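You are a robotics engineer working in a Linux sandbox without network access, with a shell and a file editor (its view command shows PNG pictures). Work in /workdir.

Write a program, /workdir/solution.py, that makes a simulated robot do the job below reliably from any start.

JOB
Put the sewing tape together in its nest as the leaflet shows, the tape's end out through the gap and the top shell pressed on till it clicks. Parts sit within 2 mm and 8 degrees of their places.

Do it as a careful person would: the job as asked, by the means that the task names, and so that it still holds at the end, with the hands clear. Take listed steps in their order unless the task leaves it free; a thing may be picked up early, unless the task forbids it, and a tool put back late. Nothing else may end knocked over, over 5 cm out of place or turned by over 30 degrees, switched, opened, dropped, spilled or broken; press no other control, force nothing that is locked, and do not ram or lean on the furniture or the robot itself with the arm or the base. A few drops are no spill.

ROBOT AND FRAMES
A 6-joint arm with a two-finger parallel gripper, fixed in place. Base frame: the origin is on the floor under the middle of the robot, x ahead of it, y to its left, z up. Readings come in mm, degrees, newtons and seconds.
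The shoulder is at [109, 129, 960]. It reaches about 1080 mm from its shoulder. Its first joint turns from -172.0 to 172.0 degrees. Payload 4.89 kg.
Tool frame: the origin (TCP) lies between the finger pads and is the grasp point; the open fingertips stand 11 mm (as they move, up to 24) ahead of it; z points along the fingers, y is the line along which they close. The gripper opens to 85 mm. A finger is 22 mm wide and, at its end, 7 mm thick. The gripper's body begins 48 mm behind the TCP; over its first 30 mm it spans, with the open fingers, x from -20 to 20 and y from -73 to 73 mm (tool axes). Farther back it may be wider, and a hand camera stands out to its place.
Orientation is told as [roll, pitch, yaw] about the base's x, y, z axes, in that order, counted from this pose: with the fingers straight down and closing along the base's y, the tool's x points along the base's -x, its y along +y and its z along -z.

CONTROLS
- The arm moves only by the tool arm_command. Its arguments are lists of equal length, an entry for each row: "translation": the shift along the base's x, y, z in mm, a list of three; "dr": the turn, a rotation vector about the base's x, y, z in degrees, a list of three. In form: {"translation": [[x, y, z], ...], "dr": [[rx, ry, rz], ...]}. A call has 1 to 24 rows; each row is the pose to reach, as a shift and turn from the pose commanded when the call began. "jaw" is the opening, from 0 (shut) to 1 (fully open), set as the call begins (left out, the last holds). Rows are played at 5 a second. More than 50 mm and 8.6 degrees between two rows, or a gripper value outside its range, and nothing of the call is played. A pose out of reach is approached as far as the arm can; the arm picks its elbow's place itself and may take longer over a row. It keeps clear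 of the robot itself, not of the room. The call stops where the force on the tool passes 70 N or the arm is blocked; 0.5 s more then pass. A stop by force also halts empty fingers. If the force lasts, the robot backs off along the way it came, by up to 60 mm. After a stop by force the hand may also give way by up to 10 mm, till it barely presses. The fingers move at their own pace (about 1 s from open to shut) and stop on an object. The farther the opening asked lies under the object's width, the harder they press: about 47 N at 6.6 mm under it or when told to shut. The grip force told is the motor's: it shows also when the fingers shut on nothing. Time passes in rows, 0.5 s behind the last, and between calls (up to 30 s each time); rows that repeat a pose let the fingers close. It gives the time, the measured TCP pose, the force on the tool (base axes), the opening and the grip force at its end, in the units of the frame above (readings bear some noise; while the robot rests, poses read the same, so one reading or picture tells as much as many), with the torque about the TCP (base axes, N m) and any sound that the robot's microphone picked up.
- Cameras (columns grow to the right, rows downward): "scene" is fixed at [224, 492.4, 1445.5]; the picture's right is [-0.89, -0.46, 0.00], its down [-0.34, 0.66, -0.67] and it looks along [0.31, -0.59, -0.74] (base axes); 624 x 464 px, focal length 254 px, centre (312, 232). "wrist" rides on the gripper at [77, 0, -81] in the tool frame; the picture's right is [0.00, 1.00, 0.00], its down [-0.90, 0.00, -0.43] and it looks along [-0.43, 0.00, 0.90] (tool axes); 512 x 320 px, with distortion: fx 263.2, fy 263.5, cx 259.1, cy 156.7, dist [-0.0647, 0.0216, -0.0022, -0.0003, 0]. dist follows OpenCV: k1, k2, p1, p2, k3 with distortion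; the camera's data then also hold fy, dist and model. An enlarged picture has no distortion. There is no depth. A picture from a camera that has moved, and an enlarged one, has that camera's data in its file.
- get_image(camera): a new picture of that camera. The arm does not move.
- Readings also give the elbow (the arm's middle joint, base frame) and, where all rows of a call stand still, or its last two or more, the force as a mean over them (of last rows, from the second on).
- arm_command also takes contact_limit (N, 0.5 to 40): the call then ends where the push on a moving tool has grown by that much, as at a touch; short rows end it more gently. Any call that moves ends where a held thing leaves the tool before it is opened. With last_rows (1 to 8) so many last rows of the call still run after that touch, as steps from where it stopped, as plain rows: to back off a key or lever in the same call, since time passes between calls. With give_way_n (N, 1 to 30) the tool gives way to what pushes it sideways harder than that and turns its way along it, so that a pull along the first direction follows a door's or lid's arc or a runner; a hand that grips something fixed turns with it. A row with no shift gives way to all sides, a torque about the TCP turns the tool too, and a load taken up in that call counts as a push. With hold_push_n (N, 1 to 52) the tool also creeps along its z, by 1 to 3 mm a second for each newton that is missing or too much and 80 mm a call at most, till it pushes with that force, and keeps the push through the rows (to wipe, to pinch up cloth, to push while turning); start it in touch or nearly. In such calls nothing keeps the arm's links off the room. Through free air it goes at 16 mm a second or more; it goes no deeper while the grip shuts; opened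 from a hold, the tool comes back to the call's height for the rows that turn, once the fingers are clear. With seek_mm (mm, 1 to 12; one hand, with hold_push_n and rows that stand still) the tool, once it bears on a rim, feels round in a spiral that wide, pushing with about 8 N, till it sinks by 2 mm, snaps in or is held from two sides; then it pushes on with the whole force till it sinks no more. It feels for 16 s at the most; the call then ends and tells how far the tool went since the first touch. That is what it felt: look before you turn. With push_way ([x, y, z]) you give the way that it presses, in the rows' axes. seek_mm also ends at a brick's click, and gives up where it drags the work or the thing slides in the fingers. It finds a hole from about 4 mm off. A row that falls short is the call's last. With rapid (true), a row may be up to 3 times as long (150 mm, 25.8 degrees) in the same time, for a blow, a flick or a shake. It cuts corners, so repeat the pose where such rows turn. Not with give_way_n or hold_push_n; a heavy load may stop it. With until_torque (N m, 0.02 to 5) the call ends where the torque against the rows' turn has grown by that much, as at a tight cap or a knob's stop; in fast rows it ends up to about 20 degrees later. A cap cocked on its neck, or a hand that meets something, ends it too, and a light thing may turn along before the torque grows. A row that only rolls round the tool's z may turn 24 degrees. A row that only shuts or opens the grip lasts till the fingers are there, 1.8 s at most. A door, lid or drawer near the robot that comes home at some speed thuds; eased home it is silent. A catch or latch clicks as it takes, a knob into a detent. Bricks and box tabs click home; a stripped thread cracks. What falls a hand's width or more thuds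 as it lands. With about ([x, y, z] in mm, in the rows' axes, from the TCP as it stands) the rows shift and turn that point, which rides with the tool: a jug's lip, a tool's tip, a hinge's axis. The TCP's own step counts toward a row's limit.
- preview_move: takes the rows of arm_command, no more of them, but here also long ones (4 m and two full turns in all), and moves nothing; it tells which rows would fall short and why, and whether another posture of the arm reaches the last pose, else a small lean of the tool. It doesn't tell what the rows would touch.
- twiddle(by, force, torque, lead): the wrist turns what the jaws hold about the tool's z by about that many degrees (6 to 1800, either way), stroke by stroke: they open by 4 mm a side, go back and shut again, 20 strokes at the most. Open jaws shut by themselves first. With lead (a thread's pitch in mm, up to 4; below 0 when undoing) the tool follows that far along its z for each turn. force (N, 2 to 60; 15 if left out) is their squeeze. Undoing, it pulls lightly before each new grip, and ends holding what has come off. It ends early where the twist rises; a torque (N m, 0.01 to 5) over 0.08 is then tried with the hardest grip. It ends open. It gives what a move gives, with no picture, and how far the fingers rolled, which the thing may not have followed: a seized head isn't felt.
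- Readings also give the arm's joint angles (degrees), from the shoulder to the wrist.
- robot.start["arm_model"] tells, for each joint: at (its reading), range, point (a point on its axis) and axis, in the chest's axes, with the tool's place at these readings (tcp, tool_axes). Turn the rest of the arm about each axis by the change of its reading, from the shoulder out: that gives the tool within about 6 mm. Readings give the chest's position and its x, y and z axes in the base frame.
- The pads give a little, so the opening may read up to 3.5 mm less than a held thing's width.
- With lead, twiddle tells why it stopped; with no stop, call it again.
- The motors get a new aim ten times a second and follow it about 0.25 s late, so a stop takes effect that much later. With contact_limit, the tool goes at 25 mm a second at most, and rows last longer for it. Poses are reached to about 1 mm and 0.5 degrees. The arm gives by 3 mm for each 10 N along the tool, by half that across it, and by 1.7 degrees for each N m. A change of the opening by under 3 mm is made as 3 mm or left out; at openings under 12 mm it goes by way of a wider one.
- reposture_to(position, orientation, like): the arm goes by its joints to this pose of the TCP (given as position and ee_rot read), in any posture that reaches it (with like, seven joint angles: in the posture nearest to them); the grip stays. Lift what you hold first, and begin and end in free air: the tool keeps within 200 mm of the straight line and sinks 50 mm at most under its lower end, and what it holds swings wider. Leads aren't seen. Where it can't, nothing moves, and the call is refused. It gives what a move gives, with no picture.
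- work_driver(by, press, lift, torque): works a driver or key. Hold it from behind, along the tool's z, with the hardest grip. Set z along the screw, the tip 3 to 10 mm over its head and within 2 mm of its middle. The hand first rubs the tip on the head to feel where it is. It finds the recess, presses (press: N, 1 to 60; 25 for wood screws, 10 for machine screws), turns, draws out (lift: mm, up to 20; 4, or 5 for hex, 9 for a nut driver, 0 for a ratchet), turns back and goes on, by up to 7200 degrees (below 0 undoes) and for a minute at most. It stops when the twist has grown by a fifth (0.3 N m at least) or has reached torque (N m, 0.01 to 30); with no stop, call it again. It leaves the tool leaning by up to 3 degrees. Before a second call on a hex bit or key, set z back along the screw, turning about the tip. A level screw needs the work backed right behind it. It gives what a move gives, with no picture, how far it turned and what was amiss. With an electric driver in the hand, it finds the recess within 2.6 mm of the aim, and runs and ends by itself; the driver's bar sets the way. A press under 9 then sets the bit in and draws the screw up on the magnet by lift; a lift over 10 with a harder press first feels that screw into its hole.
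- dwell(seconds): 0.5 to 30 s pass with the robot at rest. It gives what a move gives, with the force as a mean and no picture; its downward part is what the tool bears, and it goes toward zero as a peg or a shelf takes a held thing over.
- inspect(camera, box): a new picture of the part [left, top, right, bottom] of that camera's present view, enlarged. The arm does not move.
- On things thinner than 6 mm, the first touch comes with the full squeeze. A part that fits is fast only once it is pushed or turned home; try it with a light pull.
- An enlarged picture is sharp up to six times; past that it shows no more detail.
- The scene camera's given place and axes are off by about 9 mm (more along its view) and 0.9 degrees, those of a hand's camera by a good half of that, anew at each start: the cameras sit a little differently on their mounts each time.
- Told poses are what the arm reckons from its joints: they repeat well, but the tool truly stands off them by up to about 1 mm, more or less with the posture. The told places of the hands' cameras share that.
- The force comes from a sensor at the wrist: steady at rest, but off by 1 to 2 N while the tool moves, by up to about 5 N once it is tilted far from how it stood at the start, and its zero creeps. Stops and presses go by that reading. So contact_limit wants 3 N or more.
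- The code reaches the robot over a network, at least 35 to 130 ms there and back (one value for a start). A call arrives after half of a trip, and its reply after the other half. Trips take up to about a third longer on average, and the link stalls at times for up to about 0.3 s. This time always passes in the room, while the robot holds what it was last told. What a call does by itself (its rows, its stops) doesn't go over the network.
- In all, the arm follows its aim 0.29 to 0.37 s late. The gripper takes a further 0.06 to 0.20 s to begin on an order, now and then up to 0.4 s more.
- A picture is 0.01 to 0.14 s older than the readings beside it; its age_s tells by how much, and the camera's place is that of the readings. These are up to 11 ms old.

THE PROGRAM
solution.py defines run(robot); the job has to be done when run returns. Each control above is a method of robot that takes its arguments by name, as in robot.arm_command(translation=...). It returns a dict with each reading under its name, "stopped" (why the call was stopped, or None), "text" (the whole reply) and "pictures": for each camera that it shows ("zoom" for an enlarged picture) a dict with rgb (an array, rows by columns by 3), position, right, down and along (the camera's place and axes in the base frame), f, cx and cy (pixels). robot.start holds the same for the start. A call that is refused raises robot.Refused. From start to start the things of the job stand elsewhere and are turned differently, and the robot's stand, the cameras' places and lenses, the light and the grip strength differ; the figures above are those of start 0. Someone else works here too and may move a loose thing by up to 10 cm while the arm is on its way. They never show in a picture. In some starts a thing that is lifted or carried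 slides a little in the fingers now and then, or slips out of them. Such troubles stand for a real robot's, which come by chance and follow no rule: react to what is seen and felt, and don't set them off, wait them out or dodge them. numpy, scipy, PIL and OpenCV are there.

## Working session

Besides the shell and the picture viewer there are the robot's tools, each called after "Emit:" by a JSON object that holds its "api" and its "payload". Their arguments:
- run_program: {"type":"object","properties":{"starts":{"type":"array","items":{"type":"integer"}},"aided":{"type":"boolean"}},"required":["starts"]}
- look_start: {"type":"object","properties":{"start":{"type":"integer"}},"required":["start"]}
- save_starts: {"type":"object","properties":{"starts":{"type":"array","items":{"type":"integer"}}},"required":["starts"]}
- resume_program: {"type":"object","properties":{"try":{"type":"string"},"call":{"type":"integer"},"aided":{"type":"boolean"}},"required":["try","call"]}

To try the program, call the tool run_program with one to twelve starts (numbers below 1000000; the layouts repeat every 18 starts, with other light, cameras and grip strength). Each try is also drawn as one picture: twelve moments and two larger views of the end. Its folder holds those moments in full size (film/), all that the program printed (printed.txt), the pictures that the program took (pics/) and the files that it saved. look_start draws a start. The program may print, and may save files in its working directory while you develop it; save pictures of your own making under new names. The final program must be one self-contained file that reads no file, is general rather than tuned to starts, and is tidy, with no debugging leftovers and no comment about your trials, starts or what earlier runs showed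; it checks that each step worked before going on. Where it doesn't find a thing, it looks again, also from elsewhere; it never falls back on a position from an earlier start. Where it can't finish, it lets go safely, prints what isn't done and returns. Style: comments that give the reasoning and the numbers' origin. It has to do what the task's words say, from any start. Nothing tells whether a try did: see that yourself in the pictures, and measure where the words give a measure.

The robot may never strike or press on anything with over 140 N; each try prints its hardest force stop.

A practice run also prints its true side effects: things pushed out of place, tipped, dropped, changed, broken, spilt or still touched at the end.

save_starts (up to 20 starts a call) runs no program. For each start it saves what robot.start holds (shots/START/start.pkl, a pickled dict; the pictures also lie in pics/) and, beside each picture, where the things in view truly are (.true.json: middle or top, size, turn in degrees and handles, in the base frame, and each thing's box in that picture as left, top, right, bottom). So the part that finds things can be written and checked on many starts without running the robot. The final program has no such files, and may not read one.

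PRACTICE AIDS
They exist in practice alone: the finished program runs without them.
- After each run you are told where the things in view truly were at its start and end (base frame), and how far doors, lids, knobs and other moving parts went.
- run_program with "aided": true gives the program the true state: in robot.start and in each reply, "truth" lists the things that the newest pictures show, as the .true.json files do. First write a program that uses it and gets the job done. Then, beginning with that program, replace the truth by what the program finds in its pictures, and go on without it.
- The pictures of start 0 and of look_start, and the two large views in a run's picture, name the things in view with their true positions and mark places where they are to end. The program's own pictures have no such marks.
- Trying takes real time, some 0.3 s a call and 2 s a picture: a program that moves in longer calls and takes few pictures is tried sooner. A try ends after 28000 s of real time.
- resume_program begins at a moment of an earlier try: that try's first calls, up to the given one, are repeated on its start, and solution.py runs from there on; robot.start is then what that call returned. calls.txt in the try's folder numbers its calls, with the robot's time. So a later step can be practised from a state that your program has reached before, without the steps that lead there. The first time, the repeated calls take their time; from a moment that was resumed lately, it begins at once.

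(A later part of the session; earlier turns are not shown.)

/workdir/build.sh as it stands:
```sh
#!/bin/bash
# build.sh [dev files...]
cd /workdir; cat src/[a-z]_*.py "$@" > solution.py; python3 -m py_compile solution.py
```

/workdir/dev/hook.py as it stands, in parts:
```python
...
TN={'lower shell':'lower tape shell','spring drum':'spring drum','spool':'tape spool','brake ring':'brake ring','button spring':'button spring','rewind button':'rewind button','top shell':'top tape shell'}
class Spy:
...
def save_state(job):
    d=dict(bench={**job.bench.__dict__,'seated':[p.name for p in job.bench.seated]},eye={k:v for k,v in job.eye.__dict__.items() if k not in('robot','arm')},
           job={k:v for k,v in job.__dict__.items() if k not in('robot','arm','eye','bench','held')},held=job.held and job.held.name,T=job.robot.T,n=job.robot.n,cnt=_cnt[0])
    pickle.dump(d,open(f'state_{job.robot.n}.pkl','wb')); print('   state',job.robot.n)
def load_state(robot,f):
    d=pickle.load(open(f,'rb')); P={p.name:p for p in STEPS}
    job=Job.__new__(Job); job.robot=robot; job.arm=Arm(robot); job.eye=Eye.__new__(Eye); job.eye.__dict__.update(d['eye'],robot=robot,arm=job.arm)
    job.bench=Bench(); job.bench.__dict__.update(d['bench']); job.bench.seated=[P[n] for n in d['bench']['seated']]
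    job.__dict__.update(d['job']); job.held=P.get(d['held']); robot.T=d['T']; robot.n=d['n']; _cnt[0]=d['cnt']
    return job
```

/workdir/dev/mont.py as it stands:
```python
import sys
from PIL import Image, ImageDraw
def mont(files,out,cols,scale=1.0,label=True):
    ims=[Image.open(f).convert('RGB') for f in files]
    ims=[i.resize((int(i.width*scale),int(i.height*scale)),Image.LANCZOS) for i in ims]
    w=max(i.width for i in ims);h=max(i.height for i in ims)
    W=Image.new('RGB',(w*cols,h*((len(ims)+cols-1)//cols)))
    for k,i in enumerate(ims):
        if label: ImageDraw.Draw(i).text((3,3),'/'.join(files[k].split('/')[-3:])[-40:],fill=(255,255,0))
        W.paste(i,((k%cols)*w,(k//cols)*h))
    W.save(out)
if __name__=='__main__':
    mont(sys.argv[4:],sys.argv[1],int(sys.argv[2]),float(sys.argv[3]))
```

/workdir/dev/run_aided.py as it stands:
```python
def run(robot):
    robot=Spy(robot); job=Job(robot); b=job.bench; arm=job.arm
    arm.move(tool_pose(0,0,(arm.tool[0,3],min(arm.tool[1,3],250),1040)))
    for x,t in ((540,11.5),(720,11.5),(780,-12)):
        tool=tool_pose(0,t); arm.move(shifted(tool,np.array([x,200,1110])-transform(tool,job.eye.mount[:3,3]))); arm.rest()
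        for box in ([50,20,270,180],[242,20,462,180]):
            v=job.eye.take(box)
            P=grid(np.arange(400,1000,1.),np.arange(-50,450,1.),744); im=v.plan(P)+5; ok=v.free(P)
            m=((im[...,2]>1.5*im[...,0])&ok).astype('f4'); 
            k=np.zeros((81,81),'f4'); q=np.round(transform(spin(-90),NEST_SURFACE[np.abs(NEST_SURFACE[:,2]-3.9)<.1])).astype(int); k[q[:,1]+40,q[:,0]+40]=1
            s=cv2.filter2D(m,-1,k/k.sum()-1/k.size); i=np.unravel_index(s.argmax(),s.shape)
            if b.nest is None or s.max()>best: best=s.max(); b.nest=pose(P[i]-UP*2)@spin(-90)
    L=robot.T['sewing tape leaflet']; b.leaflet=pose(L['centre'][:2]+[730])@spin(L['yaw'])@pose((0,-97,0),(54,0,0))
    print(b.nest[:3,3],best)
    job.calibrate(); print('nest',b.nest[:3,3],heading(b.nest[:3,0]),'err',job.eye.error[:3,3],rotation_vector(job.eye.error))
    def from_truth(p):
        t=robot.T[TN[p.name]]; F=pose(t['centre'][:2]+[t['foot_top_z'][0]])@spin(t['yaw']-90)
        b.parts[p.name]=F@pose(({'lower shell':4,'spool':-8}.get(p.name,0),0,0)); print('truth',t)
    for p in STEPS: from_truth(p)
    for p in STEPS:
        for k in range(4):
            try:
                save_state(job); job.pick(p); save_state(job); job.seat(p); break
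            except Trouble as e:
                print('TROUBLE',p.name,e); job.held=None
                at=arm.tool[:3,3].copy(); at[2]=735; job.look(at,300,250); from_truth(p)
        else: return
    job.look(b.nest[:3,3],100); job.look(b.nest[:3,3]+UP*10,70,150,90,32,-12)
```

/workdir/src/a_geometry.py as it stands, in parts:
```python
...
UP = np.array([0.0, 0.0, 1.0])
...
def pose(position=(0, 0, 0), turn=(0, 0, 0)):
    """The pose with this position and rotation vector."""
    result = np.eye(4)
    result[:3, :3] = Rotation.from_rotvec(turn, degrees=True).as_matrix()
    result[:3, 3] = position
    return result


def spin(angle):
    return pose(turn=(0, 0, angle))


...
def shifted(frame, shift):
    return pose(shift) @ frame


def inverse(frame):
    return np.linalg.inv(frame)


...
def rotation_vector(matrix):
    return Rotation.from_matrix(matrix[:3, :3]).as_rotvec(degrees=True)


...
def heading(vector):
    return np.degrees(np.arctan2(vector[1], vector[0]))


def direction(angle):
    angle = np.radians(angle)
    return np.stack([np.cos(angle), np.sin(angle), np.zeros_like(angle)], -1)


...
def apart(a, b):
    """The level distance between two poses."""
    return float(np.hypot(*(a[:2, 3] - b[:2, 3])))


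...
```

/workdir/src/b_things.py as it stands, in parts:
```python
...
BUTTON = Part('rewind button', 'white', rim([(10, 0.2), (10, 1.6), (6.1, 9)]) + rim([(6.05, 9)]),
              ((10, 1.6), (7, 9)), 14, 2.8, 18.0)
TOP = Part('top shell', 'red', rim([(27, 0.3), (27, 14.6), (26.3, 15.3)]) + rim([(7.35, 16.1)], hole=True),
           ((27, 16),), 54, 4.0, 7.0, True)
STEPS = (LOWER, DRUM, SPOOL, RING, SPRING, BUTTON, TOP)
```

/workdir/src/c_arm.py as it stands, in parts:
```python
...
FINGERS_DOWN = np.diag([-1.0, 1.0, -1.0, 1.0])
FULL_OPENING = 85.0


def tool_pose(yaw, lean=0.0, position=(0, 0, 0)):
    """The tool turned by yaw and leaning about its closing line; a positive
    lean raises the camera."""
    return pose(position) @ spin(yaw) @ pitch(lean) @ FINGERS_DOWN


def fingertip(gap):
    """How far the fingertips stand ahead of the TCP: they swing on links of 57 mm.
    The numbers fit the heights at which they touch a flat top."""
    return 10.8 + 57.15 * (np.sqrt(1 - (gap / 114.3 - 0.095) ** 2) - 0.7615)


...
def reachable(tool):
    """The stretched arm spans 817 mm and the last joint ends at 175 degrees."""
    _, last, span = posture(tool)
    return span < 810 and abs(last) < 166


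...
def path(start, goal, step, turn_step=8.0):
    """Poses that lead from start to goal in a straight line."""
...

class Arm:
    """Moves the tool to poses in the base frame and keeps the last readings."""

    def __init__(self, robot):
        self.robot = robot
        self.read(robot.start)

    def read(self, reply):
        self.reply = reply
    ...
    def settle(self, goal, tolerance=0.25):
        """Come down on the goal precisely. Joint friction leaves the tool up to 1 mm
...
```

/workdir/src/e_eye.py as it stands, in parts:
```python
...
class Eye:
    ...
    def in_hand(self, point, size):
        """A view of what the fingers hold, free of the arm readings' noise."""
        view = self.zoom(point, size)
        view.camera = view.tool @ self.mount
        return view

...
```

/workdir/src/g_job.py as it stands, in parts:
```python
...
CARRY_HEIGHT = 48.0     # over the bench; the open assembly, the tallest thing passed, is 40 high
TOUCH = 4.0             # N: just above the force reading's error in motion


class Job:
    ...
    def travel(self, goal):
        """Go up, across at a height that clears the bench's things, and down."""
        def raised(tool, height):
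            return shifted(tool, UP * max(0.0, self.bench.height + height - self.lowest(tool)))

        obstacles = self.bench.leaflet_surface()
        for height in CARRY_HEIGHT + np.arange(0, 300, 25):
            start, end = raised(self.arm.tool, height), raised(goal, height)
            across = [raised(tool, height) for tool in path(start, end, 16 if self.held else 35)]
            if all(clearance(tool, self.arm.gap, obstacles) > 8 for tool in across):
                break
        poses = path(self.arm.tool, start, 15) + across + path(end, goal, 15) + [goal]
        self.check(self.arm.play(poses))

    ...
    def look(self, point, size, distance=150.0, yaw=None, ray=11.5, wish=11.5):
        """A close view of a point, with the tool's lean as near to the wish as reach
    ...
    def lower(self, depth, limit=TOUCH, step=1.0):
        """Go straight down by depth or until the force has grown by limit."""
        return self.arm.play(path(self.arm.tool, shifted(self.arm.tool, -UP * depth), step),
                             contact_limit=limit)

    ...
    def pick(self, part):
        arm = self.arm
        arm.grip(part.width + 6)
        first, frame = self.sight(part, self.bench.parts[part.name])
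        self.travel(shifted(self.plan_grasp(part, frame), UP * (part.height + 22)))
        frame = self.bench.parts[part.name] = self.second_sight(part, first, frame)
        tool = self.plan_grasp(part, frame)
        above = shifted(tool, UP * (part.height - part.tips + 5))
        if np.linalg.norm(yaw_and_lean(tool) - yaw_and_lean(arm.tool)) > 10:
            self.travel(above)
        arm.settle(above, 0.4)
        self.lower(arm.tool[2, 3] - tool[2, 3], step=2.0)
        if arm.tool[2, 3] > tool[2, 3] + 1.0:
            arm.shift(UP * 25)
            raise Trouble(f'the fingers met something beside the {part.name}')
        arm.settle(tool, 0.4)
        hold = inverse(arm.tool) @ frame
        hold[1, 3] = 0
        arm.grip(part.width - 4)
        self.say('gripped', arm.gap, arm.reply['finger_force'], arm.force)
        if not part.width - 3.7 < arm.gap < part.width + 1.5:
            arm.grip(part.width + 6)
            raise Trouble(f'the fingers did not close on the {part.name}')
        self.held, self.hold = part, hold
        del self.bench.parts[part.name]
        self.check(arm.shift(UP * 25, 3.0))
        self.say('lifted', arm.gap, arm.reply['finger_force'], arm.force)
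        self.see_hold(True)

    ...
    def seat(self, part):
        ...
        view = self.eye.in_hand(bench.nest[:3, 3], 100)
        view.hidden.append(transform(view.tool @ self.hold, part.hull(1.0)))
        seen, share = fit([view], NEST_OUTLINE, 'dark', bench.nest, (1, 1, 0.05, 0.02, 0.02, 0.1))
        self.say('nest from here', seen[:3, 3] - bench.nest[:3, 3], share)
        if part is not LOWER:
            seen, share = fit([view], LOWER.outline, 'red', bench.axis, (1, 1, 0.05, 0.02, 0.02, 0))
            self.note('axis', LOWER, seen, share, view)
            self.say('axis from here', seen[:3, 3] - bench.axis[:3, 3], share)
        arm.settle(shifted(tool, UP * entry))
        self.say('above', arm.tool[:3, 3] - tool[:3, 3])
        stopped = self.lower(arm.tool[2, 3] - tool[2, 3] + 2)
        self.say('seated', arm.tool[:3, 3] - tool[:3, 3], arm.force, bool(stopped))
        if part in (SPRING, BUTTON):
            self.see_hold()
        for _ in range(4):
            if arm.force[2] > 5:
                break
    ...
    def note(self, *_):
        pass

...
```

```bash
cd /workdir && python3 - <<'E'
s=open('src/c_arm.py').read()
a=s.index('class Arm:')
s=s[:a]+'''def blend(a, b, share):
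    """The pose that lies this share of the way from a to b."""
    result = pose(turn=share * rotation_vector(b @ inverse(a))) @ a
    result[:3, 3] = a[:3, 3] + share * (b[:3, 3] - a[:3, 3])
    return result


class Arm:
    """Moves the tool to poses in the base frame and keeps the last readings.
    tool is the measured pose, aim the commanded one that the rows count from."""

    def __init__(self, robot):
        self.robot = robot
        self.read(robot.start)
        self.aim = self.tool

    def read(self, reply):
        self.tool = pose(reply['position'])
        self.tool[:3, :3] = Rotation.from_euler('xyz', reply['ee_rot'], degrees=True).as_matrix()
        self.tool = self.tool @ FINGERS_DOWN
        self.force = np.array(reply['ft_force'], float)
        self.gap, self.squeeze = reply['finger_gap'], reply['finger_force']
        self.heard = str(reply.get('heard') or '')
        return reply['stopped']

    def play(self, poses, **options):
        """Run through the poses; returns why the arm stopped early, or None."""
        for first in range(0, len(poses), 24):
            rows, start = poses[first:first + 24], self.aim
            stopped = self.read(self.robot.arm_command(
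                translation=[(row[:3, 3] - start[:3, 3]).tolist() for row in rows],
                dr=[rotation_vector(row @ inverse(start)).tolist() for row in rows], **options))
            self.aim = rows[-1]
            if stopped:
                self.aim = self.tool
                if 'as far along' in stopped:
                    # A touch leaves the aim on the line of the rows.
                    line = rows[-1][:3, 3] - start[:3, 3]
                    self.aim = blend(start, rows[-1], (self.tool - start)[:3, 3] @ line / (line @ line))
                return stopped
        if np.linalg.norm(self.force) < 2:
            # Joint friction scatters the reading by 0.5 mm, so it corrects the aim only in part.
            self.aim = blend(self.aim, self.tool, 0.25)
        return None

    def move(self, goal, step=30.0, **options):
        return self.play(path(self.aim, goal, step) + [goal], **options)

    def shift(self, shift, step=30.0, **options):
        return self.move(shifted(self.aim, shift), step, **options)

    def nudge(self, shift):
        """A small step; the still rows behind it give a mean of the force."""
        return self.play([shifted(self.aim, shift)] * 4)

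    def feel(self, shift, limit=TOUCH, step=1.0):
        """Go along a line to its end, or until the force has grown by limit."""
        return self.play(path(self.aim, shifted(self.aim, shift), step), contact_limit=limit)

    def grip(self, gap):
        """Set the opening; the still rows give the fingers time for their stroke."""
        rows = 4 + int(abs(gap - self.gap) / 15)
        return self.play([self.aim] * rows, jaw=float(np.clip(gap / FULL_OPENING, 0, 1)))

    def rest(self, seconds=0.5):
        return self.read(self.robot.dwell(seconds=seconds))
'''
s=s.replace("FULL_OPENING = 85.0\n","FULL_OPENING = 85.0\nTOUCH = 3.5     # N: just above the force reading's error in motion\n")
open('src/c_arm.py','w').write(s)
s=open('src/g_job.py').read()
s=s.replace("TOUCH = 4.0             # N: just above the force reading's error in motion\n","")
s=s.replace("arm.settle(above, 0.4)","arm.move(above)").replace("        arm.settle(tool, 0.4)\n","").replace("arm.settle(shifted(tool, UP * entry))","arm.move(shifted(tool, UP * entry))")
s=s.replace('''        return self.arm.play(path(self.arm.tool, shifted(self.arm.tool, -UP * depth), step),
                             contact_limit=limit)''','''        return self.arm.feel(-UP * depth, limit, step)''').replace("arm.reply['finger_force']","arm.squeeze")
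s=s.replace("start, end = raised(self.arm.tool, height)","start, end = raised(self.arm.aim, height)").replace("poses = path(self.arm.tool, start, 15)","poses = path(self.arm.aim, start, 15)")
open('src/g_job.py','w').write(s)
s=open('dev/run_aided.py').read()
a=s.index("    def from_truth(p):")
head=s[:a].replace("def run(robot):","def setup(robot):")+'''    for p in STEPS: from_truth(job,p)
    save_state(job)
    return job
def from_truth(job,p):
    t=job.robot.T.get(TN[p.name])
    if not t: print('no truth',p.name); return
    F=pose(t['centre'][:2]+[t['foot_top_z'][0]])@spin(t['yaw']-90)
    job.bench.parts[p.name]=F@pose(({'lower shell':4,'spool':-8}.get(p.name,0),0,0)); print('truth',t)
'''
open('dev/setup.py','w').write(head)
s=open('dev/hook.py').read()
s=s.replace("T=job.robot.T,","aim=job.arm.aim,T=job.robot.T,").replace("robot.T=d['T'];","job.arm.aim=d.get('aim',job.arm.tool); robot.T=d['T'];")
open('dev/hook.py','w').write(s)
E
cat > dev/probe5.py <<'E'
def run(robot):
    job=setup(robot); b=job.bench; arm=job.arm
    F=b.parts[BUTTON.name]; T=b.parts[TOP.name]; h=heading(F[:3,3]-T[:3,3]); print('out',h,apart(F,T))
    c=F[:3,3]+UP*3
    for yaw,ray,lean in ((None,11.5,11.5),(h-90,32,-24),(h+180,32,-24),(h+90,32,-24),(h,32,-24)):
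        v=job.look(c,45,130,yaw,ray,lean); job.note('wedge',BUTTON,F,0,v)
    save_state(job)
E
./build.sh dev/hook.py dev/setup.py dev/probe5.py
```

```text
(no output)
```

Emit:
{"api": "run_program", "payload": {"starts": [7,9,13,3], "aided": true}}

```text
start 7: the program ran to its end; ended at 71 s after 47 calls; force stops 0; side effects: none; picture: runs/017_start7/film.png
truly, at the start (base frame, mm): lower tape shell middle [757.0, 64.0, 740.0], turned 128.0 degrees; tape spool middle [660.0, 116.0, 737.0], turned -41.0 degrees; brake ring middle [992.0, 186.0, 751.0], turned 27.0 degrees; button spring middle [796.0, 312.0, 733.0], turned -55.0 degrees; rewind button middle [843.0, 111.0, 747.0], turned -83.0 degrees; top tape shell middle [851.0, 78.0, 738.0], turned -46.0 degrees
truly, at the end (base frame, mm): lower tape shell middle [757.0, 64.0, 740.0], turned 128.0 degrees; spring drum middle [939.0, 290.0, 734.0], turned 62.0 degrees; tape spool middle [660.0, 116.0, 737.0], turned -41.0 degrees; brake ring middle [992.0, 186.0, 751.0], turned 27.0 degrees; button spring middle [796.0, 312.0, 733.0], turned -55.0 degrees; rewind button middle [843.0, 111.0, 747.0], turned -83.0 degrees; top tape shell middle [851.0, 78.0, 738.0], turned -46.0 degrees; small parts board middle [982.0, 150.0, 741.0], turned 27.0 degrees; sewing tape leaflet middle [773.0, 469.0, 863.0], turned 6.0 degrees; eyelet die middle [1227.0, 215.0, 754.0], turned 0.0 degrees; return spring middle [1255.0, 155.0, 755.0], turned 0.0 degrees; press ram middle [1227.0, 277.0, 797.0], turned 0.0 degrees; tooling rack middle [1255.0, 215.0, 752.0], turned 0.0 degrees
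[808. 220. 742.] 0.6183464
nest [809.79 220.5  741.29] -89.96109039660146 err [2.54 1.87 0.52] [ 0.02 -0.34 -0.18]
truth {'name': 'lower tape shell', 'centre': [757.0, 64.0, 740.0], 'size': [54.0, 62.0, 21.0], 'yaw': 128.0, 'tilt': 0, 'foot_top_z': [730.0, 751.0]}
truth {'name': 'spring drum', 'centre': [939.0, 290.0, 734.0], 'size': [19.0, 20.0, 8.0], 'yaw': 62.0, 'tilt': 0, 'foot_top_z': [730.0, 738.0]}
truth {'name': 'tape spool', 'centre': [660.0, 116.0, 737.0], 'size': [45.0, 61.0, 14.0], 'yaw': -41.0, 'tilt': 0, 'foot_top_z': [730.0, 744.0]}
truth {'name': 'brake ring', 'centre': [992.0, 186.0, 751.0], 'size': [35.0, 36.0, 4.0], 'yaw': 27.0, 'tilt': 0, 'foot_top_z': [749.0, 753.0]}
truth {'name': 'button spring', 'centre': [796.0, 312.0, 733.0], 'size': [8.0, 9.0, 7.0], 'yaw': -55.0, 'tilt': 0, 'foot_top_z': [730.0, 737.0]}
truth {'name': 'rewind button', 'centre': [843.0, 111.0, 747.0], 'size': [19.0, 20.0, 9.0], 'yaw': -83.0, 'tilt': 5, 'foot_top_z': [741.0, 753.0]}
truth {'name': 'top tape shell', 'centre': [851.0, 78.0, 738.0], 'size': [54.0, 54.0, 16.0], 'yaw': -46.0, 'tilt': 0, 'foot_top_z': [730.0, 746.0]}
   state 31
out 103.62699485989154 33.95585369269929
[34] #1 wedge rewind button foot [843. 111. 741.] yaw -173.0 slant 0.0 share 0.00 ('| true', [843.0, 111.0, 747.0], [741.0, 753.0], -83.0, 5)
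[37] #2 wedge rewind button foot [843. 111. 741.] yaw -173.0 slant 0.0 share 0.00 ('| true', [843.0, 111.0, 747.0], [741.0, 753.0], -83.0, 5)
[40] #3 wedge rewind button foot [843. 111. 741.] yaw -173.0 slant 0.0 share 0.00 ('| true', [843.0, 111.0, 747.0], [741.0, 753.0], -83.0, 5)
[43] #4 wedge rewind button foot [843. 111. 741.] yaw -173.0 slant 0.0 share 0.00 ('| true', [843.0, 111.0, 747.0], [741.0, 753.0], -83.0, 5)
[47] #5 wedge rewind button foot [843. 111. 741.] yaw -173.0 slant 0.0 share 0.00 ('| true', [843.0, 111.0, 747.0], [741.0, 753.0], -83.0, 5)
   state 47

start 9: the program crashed; ended at 20 s after 19 calls; force stops 0; side effects: none; picture: runs/017_start9/film.png
truly, at the start (base frame, mm): lower tape shell middle [806.0, 97.0, 740.0], turned -140.0 degrees; spring drum middle [847.0, 173.0, 734.0], turned -158.0 degrees; tape spool middle [759.0, 325.0, 737.0], turned 175.0 degrees; brake ring middle [967.0, 306.0, 751.0], turned 18.0 degrees; button spring middle [517.0, 224.0, 733.0], turned -71.0 degrees; rewind button middle [700.0, 345.0, 748.0], turned 62.0 degrees; top tape shell middle [678.0, 335.0, 738.0], turned 24.0 degrees
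truly, at the end (base frame, mm): lower tape shell middle [806.0, 97.0, 740.0], turned -140.0 degrees; spring drum middle [847.0, 173.0, 734.0], turned -158.0 degrees; tape spool middle [759.0, 325.0, 737.0], turned 175.0 degrees; brake ring middle [967.0, 306.0, 751.0], turned 18.0 degrees; top tape shell middle [678.0, 335.0, 738.0], turned 24.0 degrees; small parts board middle [952.0, 272.0, 741.0], turned 18.0 degrees; sewing tape leaflet middle [721.0, 500.0, 863.0], turned 5.0 degrees; press ram middle [1177.0, 277.0, 797.0], turned 0.0 degrees
[761. 219. 742.] 0.6414419
Traceback (most recent call last):
  File "solution.py", line 1032, in run
    job=setup(robot); b=job.bench; arm=job.arm
  File "solution.py", line 1022, in setup
    job.calibrate(); print('nest',b.nest[:3,3],heading(b.nest[:3,0]),'err',job.eye.error[:3,3],rotation_vector(job.eye.error))
    ~~~~~~~~~~~~~^^
  File "solution.py", line 754, in calibrate
    frames.append(self.see_nest(views[-1]))
                  ~~~~~~~~~~~~~^^^^^^^^^^^
  File "solution.py", line 744, in see_nest
    raise Trouble('the nest does not show')
<run_path>.Trouble: the nest does not show

start 13: the program ran to its end; ended at 69 s after 46 calls; force stops 0; side effects: none; picture: runs/017_start13/film.png
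truly, at the start (base frame, mm): lower tape shell middle [687.0, 371.0, 740.0], turned 32.0 degrees; spring drum middle [813.0, 102.0, 734.0], turned 86.0 degrees; tape spool middle [458.0, 270.0, 737.0], turned -2.0 degrees; button spring middle [613.0, 255.0, 745.0], turned 147.0 degrees; rewind button middle [740.0, 158.0, 747.0], turned -96.0 degrees; top tape shell middle [755.0, 170.0, 738.0], turned -56.0 degrees; small parts board middle [835.0, 326.0, 741.0], turned -36.0 degrees
truly, at the end (base frame, mm): lower tape shell middle [687.0, 371.0, 740.0], turned 32.0 degrees; spring drum middle [813.0, 102.0, 734.0], turned 86.0 degrees; tape spool middle [458.0, 270.0, 737.0], turned -2.0 degrees; button spring middle [625.0, 300.0, 745.0], turned 151.0 degrees; rewind button middle [740.0, 158.0, 747.0], turned -96.0 degrees; top tape shell middle [755.0, 170.0, 738.0], turned -56.0 degrees; small parts board middle [835.0, 326.0, 741.0], turned -36.0 degrees; press ram middle [1077.0, 327.0, 797.0], turned 0.0 degrees; return spring middle [1105.0, 205.0, 755.0], turned 0.0 degrees; tooling rack middle [1105.0, 265.0, 752.0], turned 0.0 degrees; stop screw middle [1133.0, 265.0, 759.0], turned 0.0 degrees; sewing tape leaflet middle [668.0, 549.0, 863.0], turned -7.0 degrees; clamp knob middle [1133.0, 327.0, 763.0], turned 0.0 degrees; die shoe middle [1210.0, 177.0, 735.0], turned 0.0 degrees
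[661. 267. 742.] 0.71081346
nest [660.3  269.25 741.79] -89.74771600376982 err [-0.64  3.31 -4.74] [ 0.23  0.48 -0.81]
truth {'name': 'lower tape shell', 'centre': [687.0, 371.0, 740.0], 'size': [54.0, 62.0, 21.0], 'yaw': 32.0, 'tilt': 0, 'foot_top_z': [730.0, 751.0]}
truth {'name': 'spring drum', 'centre': [813.0, 102.0, 734.0], 'size': [19.0, 20.0, 8.0], 'yaw': 86.0, 'tilt': 0, 'foot_top_z': [730.0, 738.0]}
truth {'name': 'tape spool', 'centre': [458.0, 270.0, 737.0], 'size': [45.0, 61.0, 14.0], 'yaw': -2.0, 'tilt': 0, 'foot_top_z': [730.0, 744.0]}
truth {'name': 'brake ring', 'centre': [872.0, 334.0, 751.0], 'size': [35.0, 36.0, 4.0], 'yaw': -36.0, 'tilt': 0, 'foot_top_z': [749.0, 753.0]}
truth {'name': 'button spring', 'centre': [625.0, 300.0, 745.0], 'size': [8.0, 9.0, 7.0], 'yaw': 151.0, 'tilt': 0, 'foot_top_z': [742.0, 749.0]}
truth {'name': 'rewind button', 'centre': [740.0, 158.0, 747.0], 'size': [19.0, 20.0, 9.0], 'yaw': -96.0, 'tilt': 4, 'foot_top_z': [742.0, 753.0]}
truth {'name': 'top tape shell', 'centre': [755.0, 170.0, 738.0], 'size': [54.0, 54.0, 16.0], 'yaw': -56.0, 'tilt': 0, 'foot_top_z': [730.0, 746.0]}
   state 31
out -141.34019174590992 19.209372712298546
[34] #1 wedge rewind button foot [740. 158. 742.] yaw 174.0 slant 0.0 share 0.00 ('| true', [740.0, 158.0, 747.0], [742.0, 753.0], -96.0, 4)
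[37] #2 wedge rewind button foot [740. 158. 742.] yaw 174.0 slant 0.0 share 0.00 ('| true', [740.0, 158.0, 747.0], [742.0, 753.0], -96.0, 4)
[40] #3 wedge rewind button foot [740. 158. 742.] yaw 174.0 slant 0.0 share 0.00 ('| true', [740.0, 158.0, 747.0], [742.0, 753.0], -96.0, 4)
[43] #4 wedge rewind button foot [740. 158. 742.] yaw 174.0 slant 0.0 share 0.00 ('| true', [740.0, 158.0, 747.0], [742.0, 753.0], -96.0, 4)
[46] #5 wedge rewind button foot [740. 158. 742.] yaw 174.0 slant 0.0 share 0.00 ('| true', [740.0, 158.0, 747.0], [742.0, 753.0], -96.0, 4)
   state 46

start 3: the program ran to its end; ended at 79 s after 47 calls; force stops 0; side effects: none; picture: runs/017_start3/film.png
truly, at the start (base frame, mm): lower tape shell middle [469.0, 361.0, 740.0], turned -141.0 degrees; spring drum middle [650.0, 370.0, 734.0], turned 165.0 degrees; tape spool middle [507.0, 188.0, 737.0], turned 16.0 degrees; brake ring middle [836.0, 273.0, 751.0], turned -14.0 degrees; rewind button middle [675.0, 345.0, 735.0], turned 53.0 degrees; top tape shell middle [649.0, 148.0, 738.0], turned 135.0 degrees
truly, at the end (base frame, mm): lower tape shell middle [469.0, 361.0, 740.0], turned -141.0 degrees; spring drum middle [650.0, 370.0, 734.0], turned 165.0 degrees; tape spool middle [507.0, 188.0, 737.0], turned 16.0 degrees; brake ring middle [836.0, 273.0, 751.0], turned -14.0 degrees; button spring middle [549.0, 355.0, 733.0], turned -61.0 degrees; rewind button middle [675.0, 345.0, 735.0], turned 53.0 degrees; top tape shell middle [649.0, 148.0, 738.0], turned 135.0 degrees; small parts board middle [805.0, 251.0, 741.0], turned -14.0 degrees; sewing tape leaflet middle [605.0, 533.0, 863.0], turned -4.0 degrees; press ram middle [1077.0,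 327.0, 797.0], turned 0.0 degrees; tooling rack middle [1105.0, 265.0, 752.0], turned 0.0 degrees
[653. 277. 742.] 0.71140516
nest [659.82 270.09 741.59] -90.02725459997029 err [-4.29  3.63  6.42] [-0.27 -0.19 -0.17]
truth {'name': 'lower tape shell', 'centre': [469.0, 361.0, 740.0], 'size': [54.0, 62.0, 21.0], 'yaw': -141.0, 'tilt': 0, 'foot_top_z': [730.0, 751.0]}
truth {'name': 'spring drum', 'centre': [650.0, 370.0, 734.0], 'size': [19.0, 20.0, 8.0], 'yaw': 165.0, 'tilt': 0, 'foot_top_z': [730.0, 738.0]}
truth {'name': 'tape spool', 'centre': [507.0, 188.0, 737.0], 'size': [45.0, 61.0, 14.0], 'yaw': 16.0, 'tilt': 0, 'foot_top_z': [730.0, 744.0]}
truth {'name': 'brake ring', 'centre': [836.0, 273.0, 751.0], 'size': [35.0, 36.0, 4.0], 'yaw': -14.0, 'tilt': 0, 'foot_top_z': [749.0, 753.0]}
truth {'name': 'button spring', 'centre': [549.0, 355.0, 733.0], 'size': [8.0, 9.0, 7.0], 'yaw': -61.0, 'tilt': 0, 'foot_top_z': [730.0, 737.0]}
truth {'name': 'rewind button', 'centre': [675.0, 345.0, 735.0], 'size': [19.0, 20.0, 9.0], 'yaw': 53.0, 'tilt': 180, 'foot_top_z': [730.0, 739.0]}
truth {'name': 'top tape shell', 'centre': [649.0, 148.0, 738.0], 'size': [54.0, 54.0, 16.0], 'yaw': 135.0, 'tilt': 0, 'foot_top_z': [730.0, 746.0]}
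   state 31
out 82.48157312055783 198.70832896484234
[34] #1 wedge rewind button foot [675. 345. 730.] yaw -37.0 slant 0.0 share 0.00 ('| true', [675.0, 345.0, 735.0], [730.0, 739.0], 53.0, 180)
[37] #2 wedge rewind button foot [675. 345. 730.] yaw -37.0 slant 0.0 share 0.00 ('| true', [675.0, 345.0, 735.0], [730.0, 739.0], 53.0, 180)
[40] #3 wedge rewind button foot [675. 345. 730.] yaw -37.0 slant 0.0 share 0.00 ('| true', [675.0, 345.0, 735.0], [730.0, 739.0], 53.0, 180)
[44] #4 wedge rewind button foot [675. 345. 730.] yaw -37.0 slant 0.0 share 0.00 ('| true', [675.0, 345.0, 735.0], [730.0, 739.0], 53.0, 180)
[47] #5 wedge rewind button foot [675. 345. 730.] yaw -37.0 slant 0.0 share 0.00 ('| true', [675.0, 345.0, 735.0], [730.0, 739.0], 53.0, 180)
   state 47
```

```bash
cd /workdir; python3 dev/mont.py /tmp/m.png 5 0.42 runs/017_start{7,9,13,3}/n*.jpg
```

```text
Traceback (most recent call last):
  File "/workdir/dev/mont.py", line 13, in <module>
    mont(sys.argv[4:],sys.argv[1],int(sys.argv[2]),float(sys.argv[3]))
    ~~~~^^^^^^^^^^^^^^^^^^^^^^^^^^^^^^^^^^^^^^^^^^^^^^^^^^^^^^^^^^^^^^
  File "/workdir/dev/mont.py", line 4, in mont
    ims=[Image.open(f).convert('RGB') for f in files]
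         ~~~~~~~~~~^^^
FileNotFoundError: [Errno 2] No such file or directory: 'runs/017_start9/n*.jpg'
```

View /tmp/m.png

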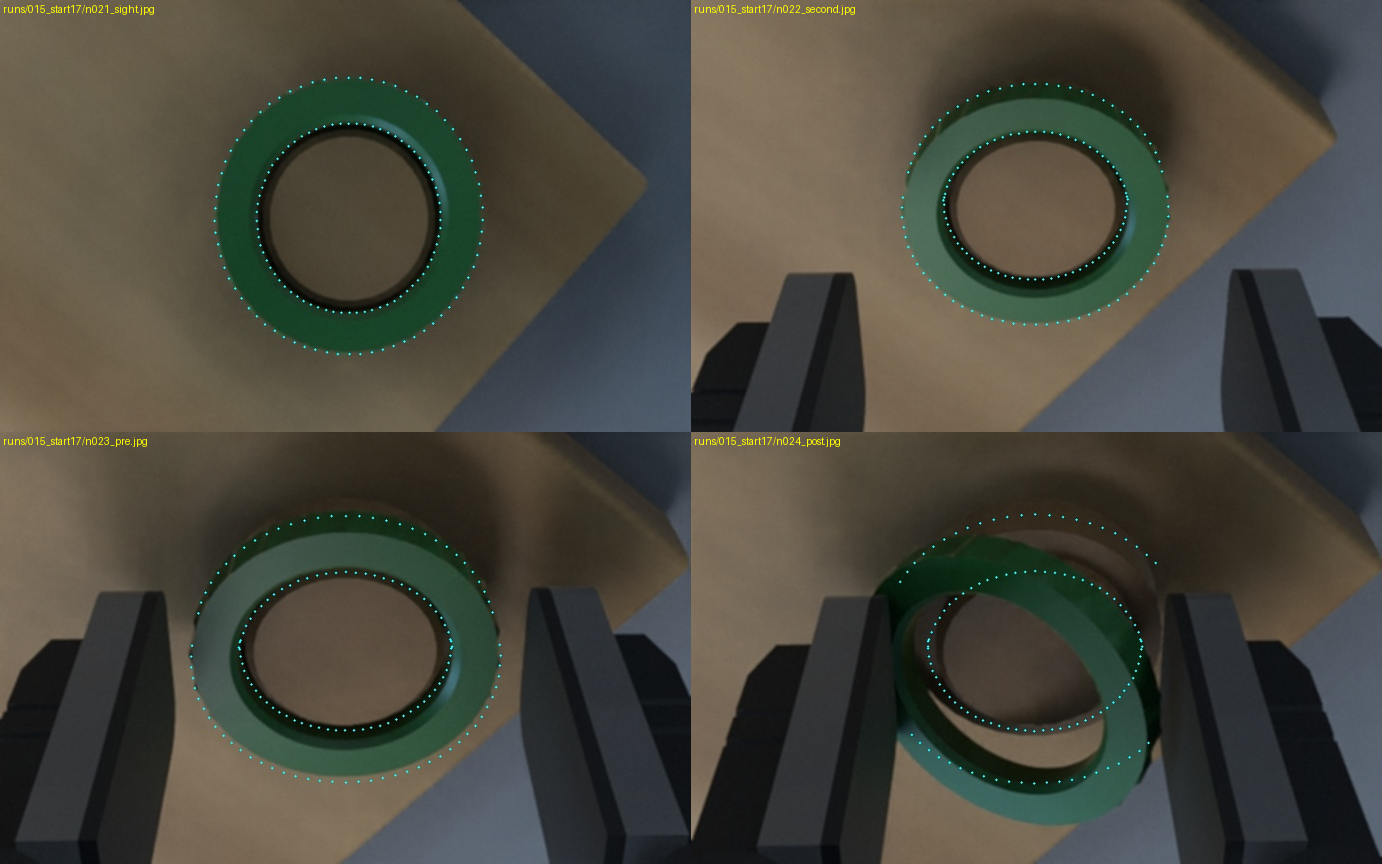

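```bash
cd /workdir; python3 dev/mont.py /tmp/m.png 5 0.42 runs/017_start{7,13,3}/n*.jpg runs/017_start9/pics/01[489]_zoom.png runs/017_start9/pics/02*_zoom.png $(ls runs/017_start13/pics/*zoom.png | sed -n 7,10p) 2>&1 | tail -1; ls runs/017_start9/pics/*zoom.png; cat runs/017_start13/log.txt | sed -n 7,24p | cut -c1-170
```

```text
runs/017_start9/pics/004_zoom.png
runs/017_start9/pics/006_zoom.png
runs/017_start9/pics/009_zoom.png
runs/017_start9/pics/010_zoom.png
runs/017_start9/pics/014_zoom.png
runs/017_start9/pics/015_zoom.png
runs/017_start9/pics/019_zoom.png
runs/017_start9/pics/023_zoom.png
11 t=11.6 dwell rows=0 {'seconds': 0.5} -> [871.8, 200.7, 1046.1] [-0.2, -12.0, 0.0] F=[-0.2, -0.8, -0.1] gap=85.3 g=0.0  
14 t=16.0 arm_command rows=16 {} -> [650.6, 209.1, 831.7] [0.0, 11.3, -99.8] F=[0.6, -0.1, -0.3] gap=85.3 g=0.0  
15 t=17.1 dwell rows=0 {'seconds': 0.5} -> [650.6, 209.0, 831.7] [0.0, 11.3, -99.8] F=[1.0, 0.2, 0.0] gap=85.3 g=0.0  
17 t=20.4 arm_command rows=11 {} -> [655.0, 272.5, 796.1] [0.1, 0.2, -40.0] F=[-0.2, -0.2, 0.0] gap=85.3 g=0.1  
18 t=21.5 dwell rows=0 {'seconds': 0.5} -> [655.0, 272.4, 796.2] [0.2, 0.2, -40.0] F=[-0.2, -0.3, 0.1] gap=85.3 g=0.1  
20 t=26.3 arm_command rows=19 {} -> [670.8, 325.1, 906.5] [0.2, 11.5, 80.2] F=[-0.3, -1.2, -0.2] gap=85.3 g=0.0  
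21 t=27.4 dwell rows=0 {'seconds': 0.5} -> [670.8, 325.1, 906.5] [0.2, 11.5, 80.2] F=[-0.3, -1.4, -0.5] gap=85.3 g=0.0  
23 t=30.6 arm_command rows=11 {} -> [666.8, 261.3, 795.8] [0.2, 0.0, 140.1] F=[-0.2, 0.0, -0.3] gap=85.3 g=0.1  
24 t=31.8 dwell rows=0 {'seconds': 0.5} -> [666.8, 261.4, 795.9] [0.2, 0.0, 140.0] F=[0.2, 0.1, -0.3] gap=85.3 g=0.1  
26 t=35.4 arm_command rows=8 {'jaw': 0.16470588235294117} -> [666.8, 261.4, 795.9] [0.2, 0.0, 140.0] F=[0.0, 0.5, 0.0] gap=14.0 g=0.1  
27 t=38.4 arm_command rows=11 {} -> [660.5, 269.5, 783.2] [0.1, 0.0, 90.1] F=[0.2, 0.1, 0.2] gap=14.0 g=0.1  
28 t=41.3 arm_command rows=23 {'contact_limit': 3} -> [660.8, 269.4, 766.2] [0.1, 0.0, 90.1] F=[-0.2, -0.4, 1.0] gap=14.0 g=0.0 stopped in row 11: the force on the tool c
29 t=42.5 arm_command rows=2 {} -> [661.0, 269.4, 768.3] [0.1, 0.0, 90.1] F=[0.3, -0.1, 0.1] gap=14.0 g=0.0  
30 t=45.2 arm_command rows=13 {'contact_limit': 3} -> [660.8, 269.5, 766.2] [0.1, 0.0, 90.1] F=[0.0, -0.1, 0.9] gap=14.0 g=0.2 stopped in row 10: the force on the tool ch
31 t=46.4 arm_command rows=2 {} -> [660.5, 269.2, 786.1] [0.1, 0.0, 90.1] F=[-0.1, 0.1, -0.9] gap=14.0 g=0.0  
32 t=48.6 arm_command rows=7 {} -> [738.4, 214.6, 808.9] [-0.1, 11.4, 90.1] F=[-1.5, -0.7, 0.1] gap=14.0 g=0.1  
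33 t=49.8 dwell rows=0 {'seconds': 0.5} -> [738.4, 214.7, 808.9] [-0.1, 11.4, 90.1] F=[-0.7, -0.8, -0.3] gap=14.0 g=0.0  
35 t=52.8 arm_command rows=10 {} -> [782.3, 103.0, 813.7] [-0.3, -24.2, 128.6] F=[1.3, 2.1, -1.1] gap=14.0 g=0.0  
```

View /tmp/m.png

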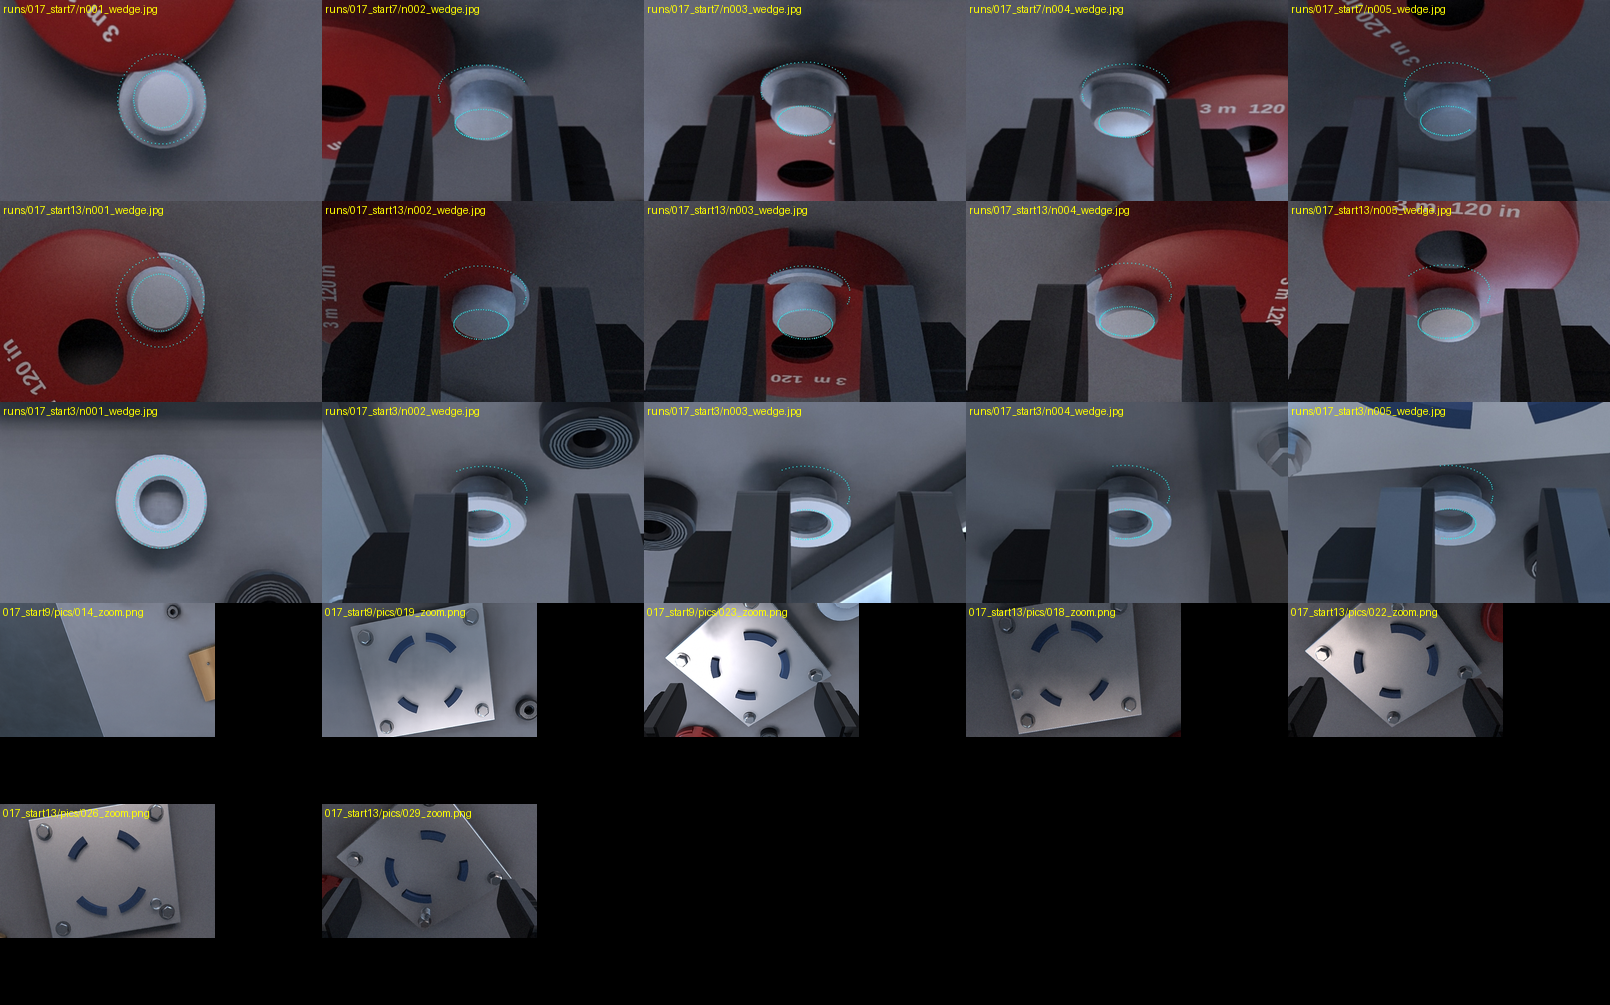

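```bash
cd /workdir && cat > dev/probe6.py <<'E'
def run(robot):
    robot=Spy(robot); x=robot.start['position'][0]
    job=load_state(robot,CFG); arm=job.arm; b=job.bench
    F=b.parts[BUTTON.name]; T=b.parts[TOP.name]; h=heading(F[:3,3]-T[:3,3])
    arm.grip(22)
    c=F[:3,3]+(0.3,0,0); c[2]=747.0+fingertip(14)
    yaw=h if reachable(tool_pose(h,0,c)) else h+180
    job.travel(tool_pose(yaw,0,c+UP*12)); job.lower(12); arm.grip(10); print(arm.gap,arm.squeeze,arm.force)
    def tr(tag):
        v=job.eye.in_hand(arm.tool[:3,3]-UP*28,80); job.note(tag,BUTTON,F,0,v); print(tag,arm.force,arm.gap,arm.squeeze,robot.T['top tape shell'])
    tr('grip')
    if MODE=='up':
        for k in range(3): print(arm.feel(UP*4,8)); tr('up')
        arm.feel(direction(h)*30,8); tr('out')
    else:
        for k in range(3): print(arm.feel(direction(h)*8,8)); tr('out')
        arm.feel(UP*10,8); tr('up')
E
echo "CFG='/workdir/runs/017_start13/state_46.pkl'; MODE='up'" > dev/cfg.py; ./build.sh dev/hook.py dev/cfg.py dev/probe6.py
```

```text
(no output)
```

Emit:
{"api": "resume_program", "payload": {"try": "017_start13", "call": 46, "aided": true}}

```text
start 13: the program ran to its end; ended at 99 s after 19 calls; force stops 0; side effects: tp button is still touched; picture: runs/018_start13/film.png
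truly, at the start (base frame, mm): lower tape shell middle [687.0, 371.0, 740.0], turned 32.0 degrees; spring drum middle [813.0, 102.0, 734.0], turned 86.0 degrees; tape spool middle [458.0, 270.0, 737.0], turned -2.0 degrees; button spring middle [613.0, 255.0, 745.0], turned 147.0 degrees; rewind button middle [740.0, 158.0, 747.0], turned -96.0 degrees; top tape shell middle [755.0, 170.0, 738.0], turned -56.0 degrees; small parts board middle [835.0, 326.0, 741.0], turned -36.0 degrees
truly, at the end (base frame, mm): lower tape shell middle [687.0, 371.0, 740.0], turned 32.0 degrees; spring drum middle [813.0, 102.0, 734.0], turned 86.0 degrees; tape spool middle [458.0, 270.0, 737.0], turned -2.0 degrees; rewind button middle [717.0, 139.0, 759.0], turned -97.0 degrees; top tape shell middle [734.0, 152.0, 750.0], turned -56.0 degrees; small parts board middle [835.0, 326.0, 741.0], turned -36.0 degrees; return spring middle [1105.0, 205.0, 755.0], turned 0.0 degrees; sewing tape leaflet middle [668.0, 549.0, 863.0], turned -7.0 degrees; tooling rack middle [1105.0, 265.0, 752.0], turned 0.0 degrees; stop screw middle [1133.0, 265.0, 759.0], turned 0.0 degrees
14.0 23.3 [-0.2 -0.1  0.2]
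[52] #6 grip rewind button foot [740. 158. 742.] yaw 174.0 slant 0.0 share 0.00 ('| true', [740.0, 158.0, 748.0], [742.0, 754.0], -97.0, 5)
grip [-0.2 -0.4  0.3] 14.0 23.6 {'name': 'top tape shell', 'centre': [756.0, 170.0, 739.0], 'size': [54.0, 54.0, 16.0], 'yaw': -56.0, 'tilt': 2, 'foot_top_z': [730.0, 747.0]}
None
[55] #7 up rewind button foot [740. 158. 742.] yaw 174.0 slant 0.0 share 0.00 ('| true', [740.0, 158.0, 751.0], [746.0, 757.0], -97.0, 5)
up [ 0.1 -0.1 -0.9] 14.0 23.2 {'name': 'top tape shell', 'centre': [756.0, 170.0, 742.0], 'size': [54.0, 54.0, 16.0], 'yaw': -56.0, 'tilt': 1, 'foot_top_z': [733.0, 751.0]}
None
[58] #8 up rewind button foot [740. 158. 742.] yaw 174.0 slant 0.0 share 0.00 ('| true', [740.0, 158.0, 755.0], [749.0, 761.0], -97.0, 5)
up [ 0.3 -0.2 -1. ] 14.0 23.4 {'name': 'top tape shell', 'centre': [756.0, 170.0, 746.0], 'size': [54.0, 54.0, 16.0], 'yaw': -56.0, 'tilt': 1, 'foot_top_z': [737.0, 754.0]}
None
[61] #9 up rewind button foot [740. 158. 742.] yaw 174.0 slant 0.0 share 0.00 ('| true', [739.0, 158.0, 759.0], [753.0, 765.0], -97.0, 5)
up [-0.2  0.  -0.4] 14.0 23.3 {'name': 'top tape shell', 'centre': [756.0, 170.0, 750.0], 'size': [54.0, 54.0, 16.0], 'yaw': -56.0, 'tilt': 1, 'foot_top_z': [741.0, 758.0]}
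[65] #10 out rewind button foot [740. 158. 742.] yaw 174.0 slant 0.0 share 0.00 ('| true', [717.0, 139.0, 759.0], [753.0, 765.0], -97.0, 5)
out [ 0.6 -0.1 -0.4] 14.0 23.4 {'name': 'top tape shell', 'centre': [734.0, 152.0, 750.0], 'size': [54.0, 54.0, 16.0], 'yaw': -56.0, 'tilt': 1, 'foot_top_z': [741.0, 758.0]}
```

```bash
cd /workdir; echo "CFG='/workdir/runs/017_start7/state_47.pkl'; MODE='up'" > dev/cfg.py; ./build.sh dev/hook.py dev/cfg.py dev/probe6.py
```

```text
(no output)
```

Emit:
{"api": "resume_program", "payload": {"try": "017_start7", "call": 47, "aided": true}}

```text
start 7: the program ran to its end; ended at 99 s after 19 calls; force stops 0; side effects: none; picture: runs/019_start7/film.png
truly, at the start (base frame, mm): lower tape shell middle [757.0, 64.0, 740.0], turned 128.0 degrees; tape spool middle [660.0, 116.0, 737.0], turned -41.0 degrees; brake ring middle [992.0, 186.0, 751.0], turned 27.0 degrees; button spring middle [796.0, 312.0, 733.0], turned -55.0 degrees; rewind button middle [843.0, 111.0, 747.0], turned -83.0 degrees; top tape shell middle [851.0, 78.0, 738.0], turned -46.0 degrees
truly, at the end (base frame, mm): lower tape shell middle [757.0, 64.0, 740.0], turned 128.0 degrees; tape spool middle [660.0, 116.0, 737.0], turned -41.0 degrees; brake ring middle [992.0, 186.0, 751.0], turned 27.0 degrees; rewind button middle [844.0, 114.0, 735.0], turned -100.0 degrees; top tape shell middle [850.0, 74.0, 738.0], turned -46.0 degrees; small parts board middle [982.0, 150.0, 741.0], turned 27.0 degrees; sewing tape leaflet middle [773.0, 469.0, 863.0], turned 6.0 degrees; eyelet die middle [1227.0, 215.0, 754.0], turned 0.0 degrees; press ram middle [1227.0, 277.0, 797.0], turned 0.0 degrees; return spring middle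 [1255.0, 155.0, 755.0], turned 0.0 degrees; tooling rack middle [1255.0, 215.0, 752.0], turned 0.0 degrees
10.0 0.4 [0.6 0.6 1.2]
[53] #6 grip rewind button foot [843. 111. 741.] yaw -173.0 slant 0.0 share 0.00 ('| true', [844.0, 109.0, 745.0], [737.0, 752.0], -87.0, 12)
grip [0.3 0.5 0.9] 10.0 0.1 {'name': 'top tape shell', 'centre': [850.0, 74.0, 744.0], 'size': [54.0, 54.0, 16.0], 'yaw': -50.0, 'tilt': 15, 'foot_top_z': [727.0, 761.0]}
None
[56] #7 up rewind button foot [843. 111. 741.] yaw -173.0 slant 0.0 share 0.00 ('| true', [844.0, 114.0, 735.0], [730.0, 739.0], -100.0, 0)
up [0.3 0.1 0.2] 10.0 0.1 {'name': 'top tape shell', 'centre': [850.0, 74.0, 738.0], 'size': [54.0, 54.0, 16.0], 'yaw': -46.0, 'tilt': 0, 'foot_top_z': [730.0, 746.0]}
None
[59] #8 up rewind button foot [843. 111. 741.] yaw -173.0 slant 0.0 share 0.00 ('| true', [844.0, 114.0, 735.0], [730.0, 739.0], -100.0, 0)
up [0.3 0.2 0. ] 10.0 0.1 {'name': 'top tape shell', 'centre': [850.0, 74.0, 738.0], 'size': [54.0, 54.0, 16.0], 'yaw': -46.0, 'tilt': 0, 'foot_top_z': [730.0, 746.0]}
None
[62] #9 up rewind button foot [843. 111. 741.] yaw -173.0 slant 0.0 share 0.00 ('| true', [844.0, 114.0, 735.0], [730.0, 739.0], -100.0, 0)
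up [ 0.8 -0.2 -0.7] 10.0 0.1 {'name': 'top tape shell', 'centre': [850.0, 74.0, 738.0], 'size': [54.0, 54.0, 16.0], 'yaw': -46.0, 'tilt': 0, 'foot_top_z': [730.0, 746.0]}
[66] #10 out rewind button foot [843. 111. 741.] yaw -173.0 slant 0.0 share 0.00 ('| true', [844.0, 114.0, 735.0], [730.0, 739.0], -100.0, 0)
out [ 0.5 -0.7  0. ] 10.0 0.1 {'name': 'top tape shell', 'centre': [850.0, 74.0, 738.0], 'size': [54.0, 54.0, 16.0], 'yaw': -46.0, 'tilt': 0, 'foot_top_z': [730.0, 746.0]}
```

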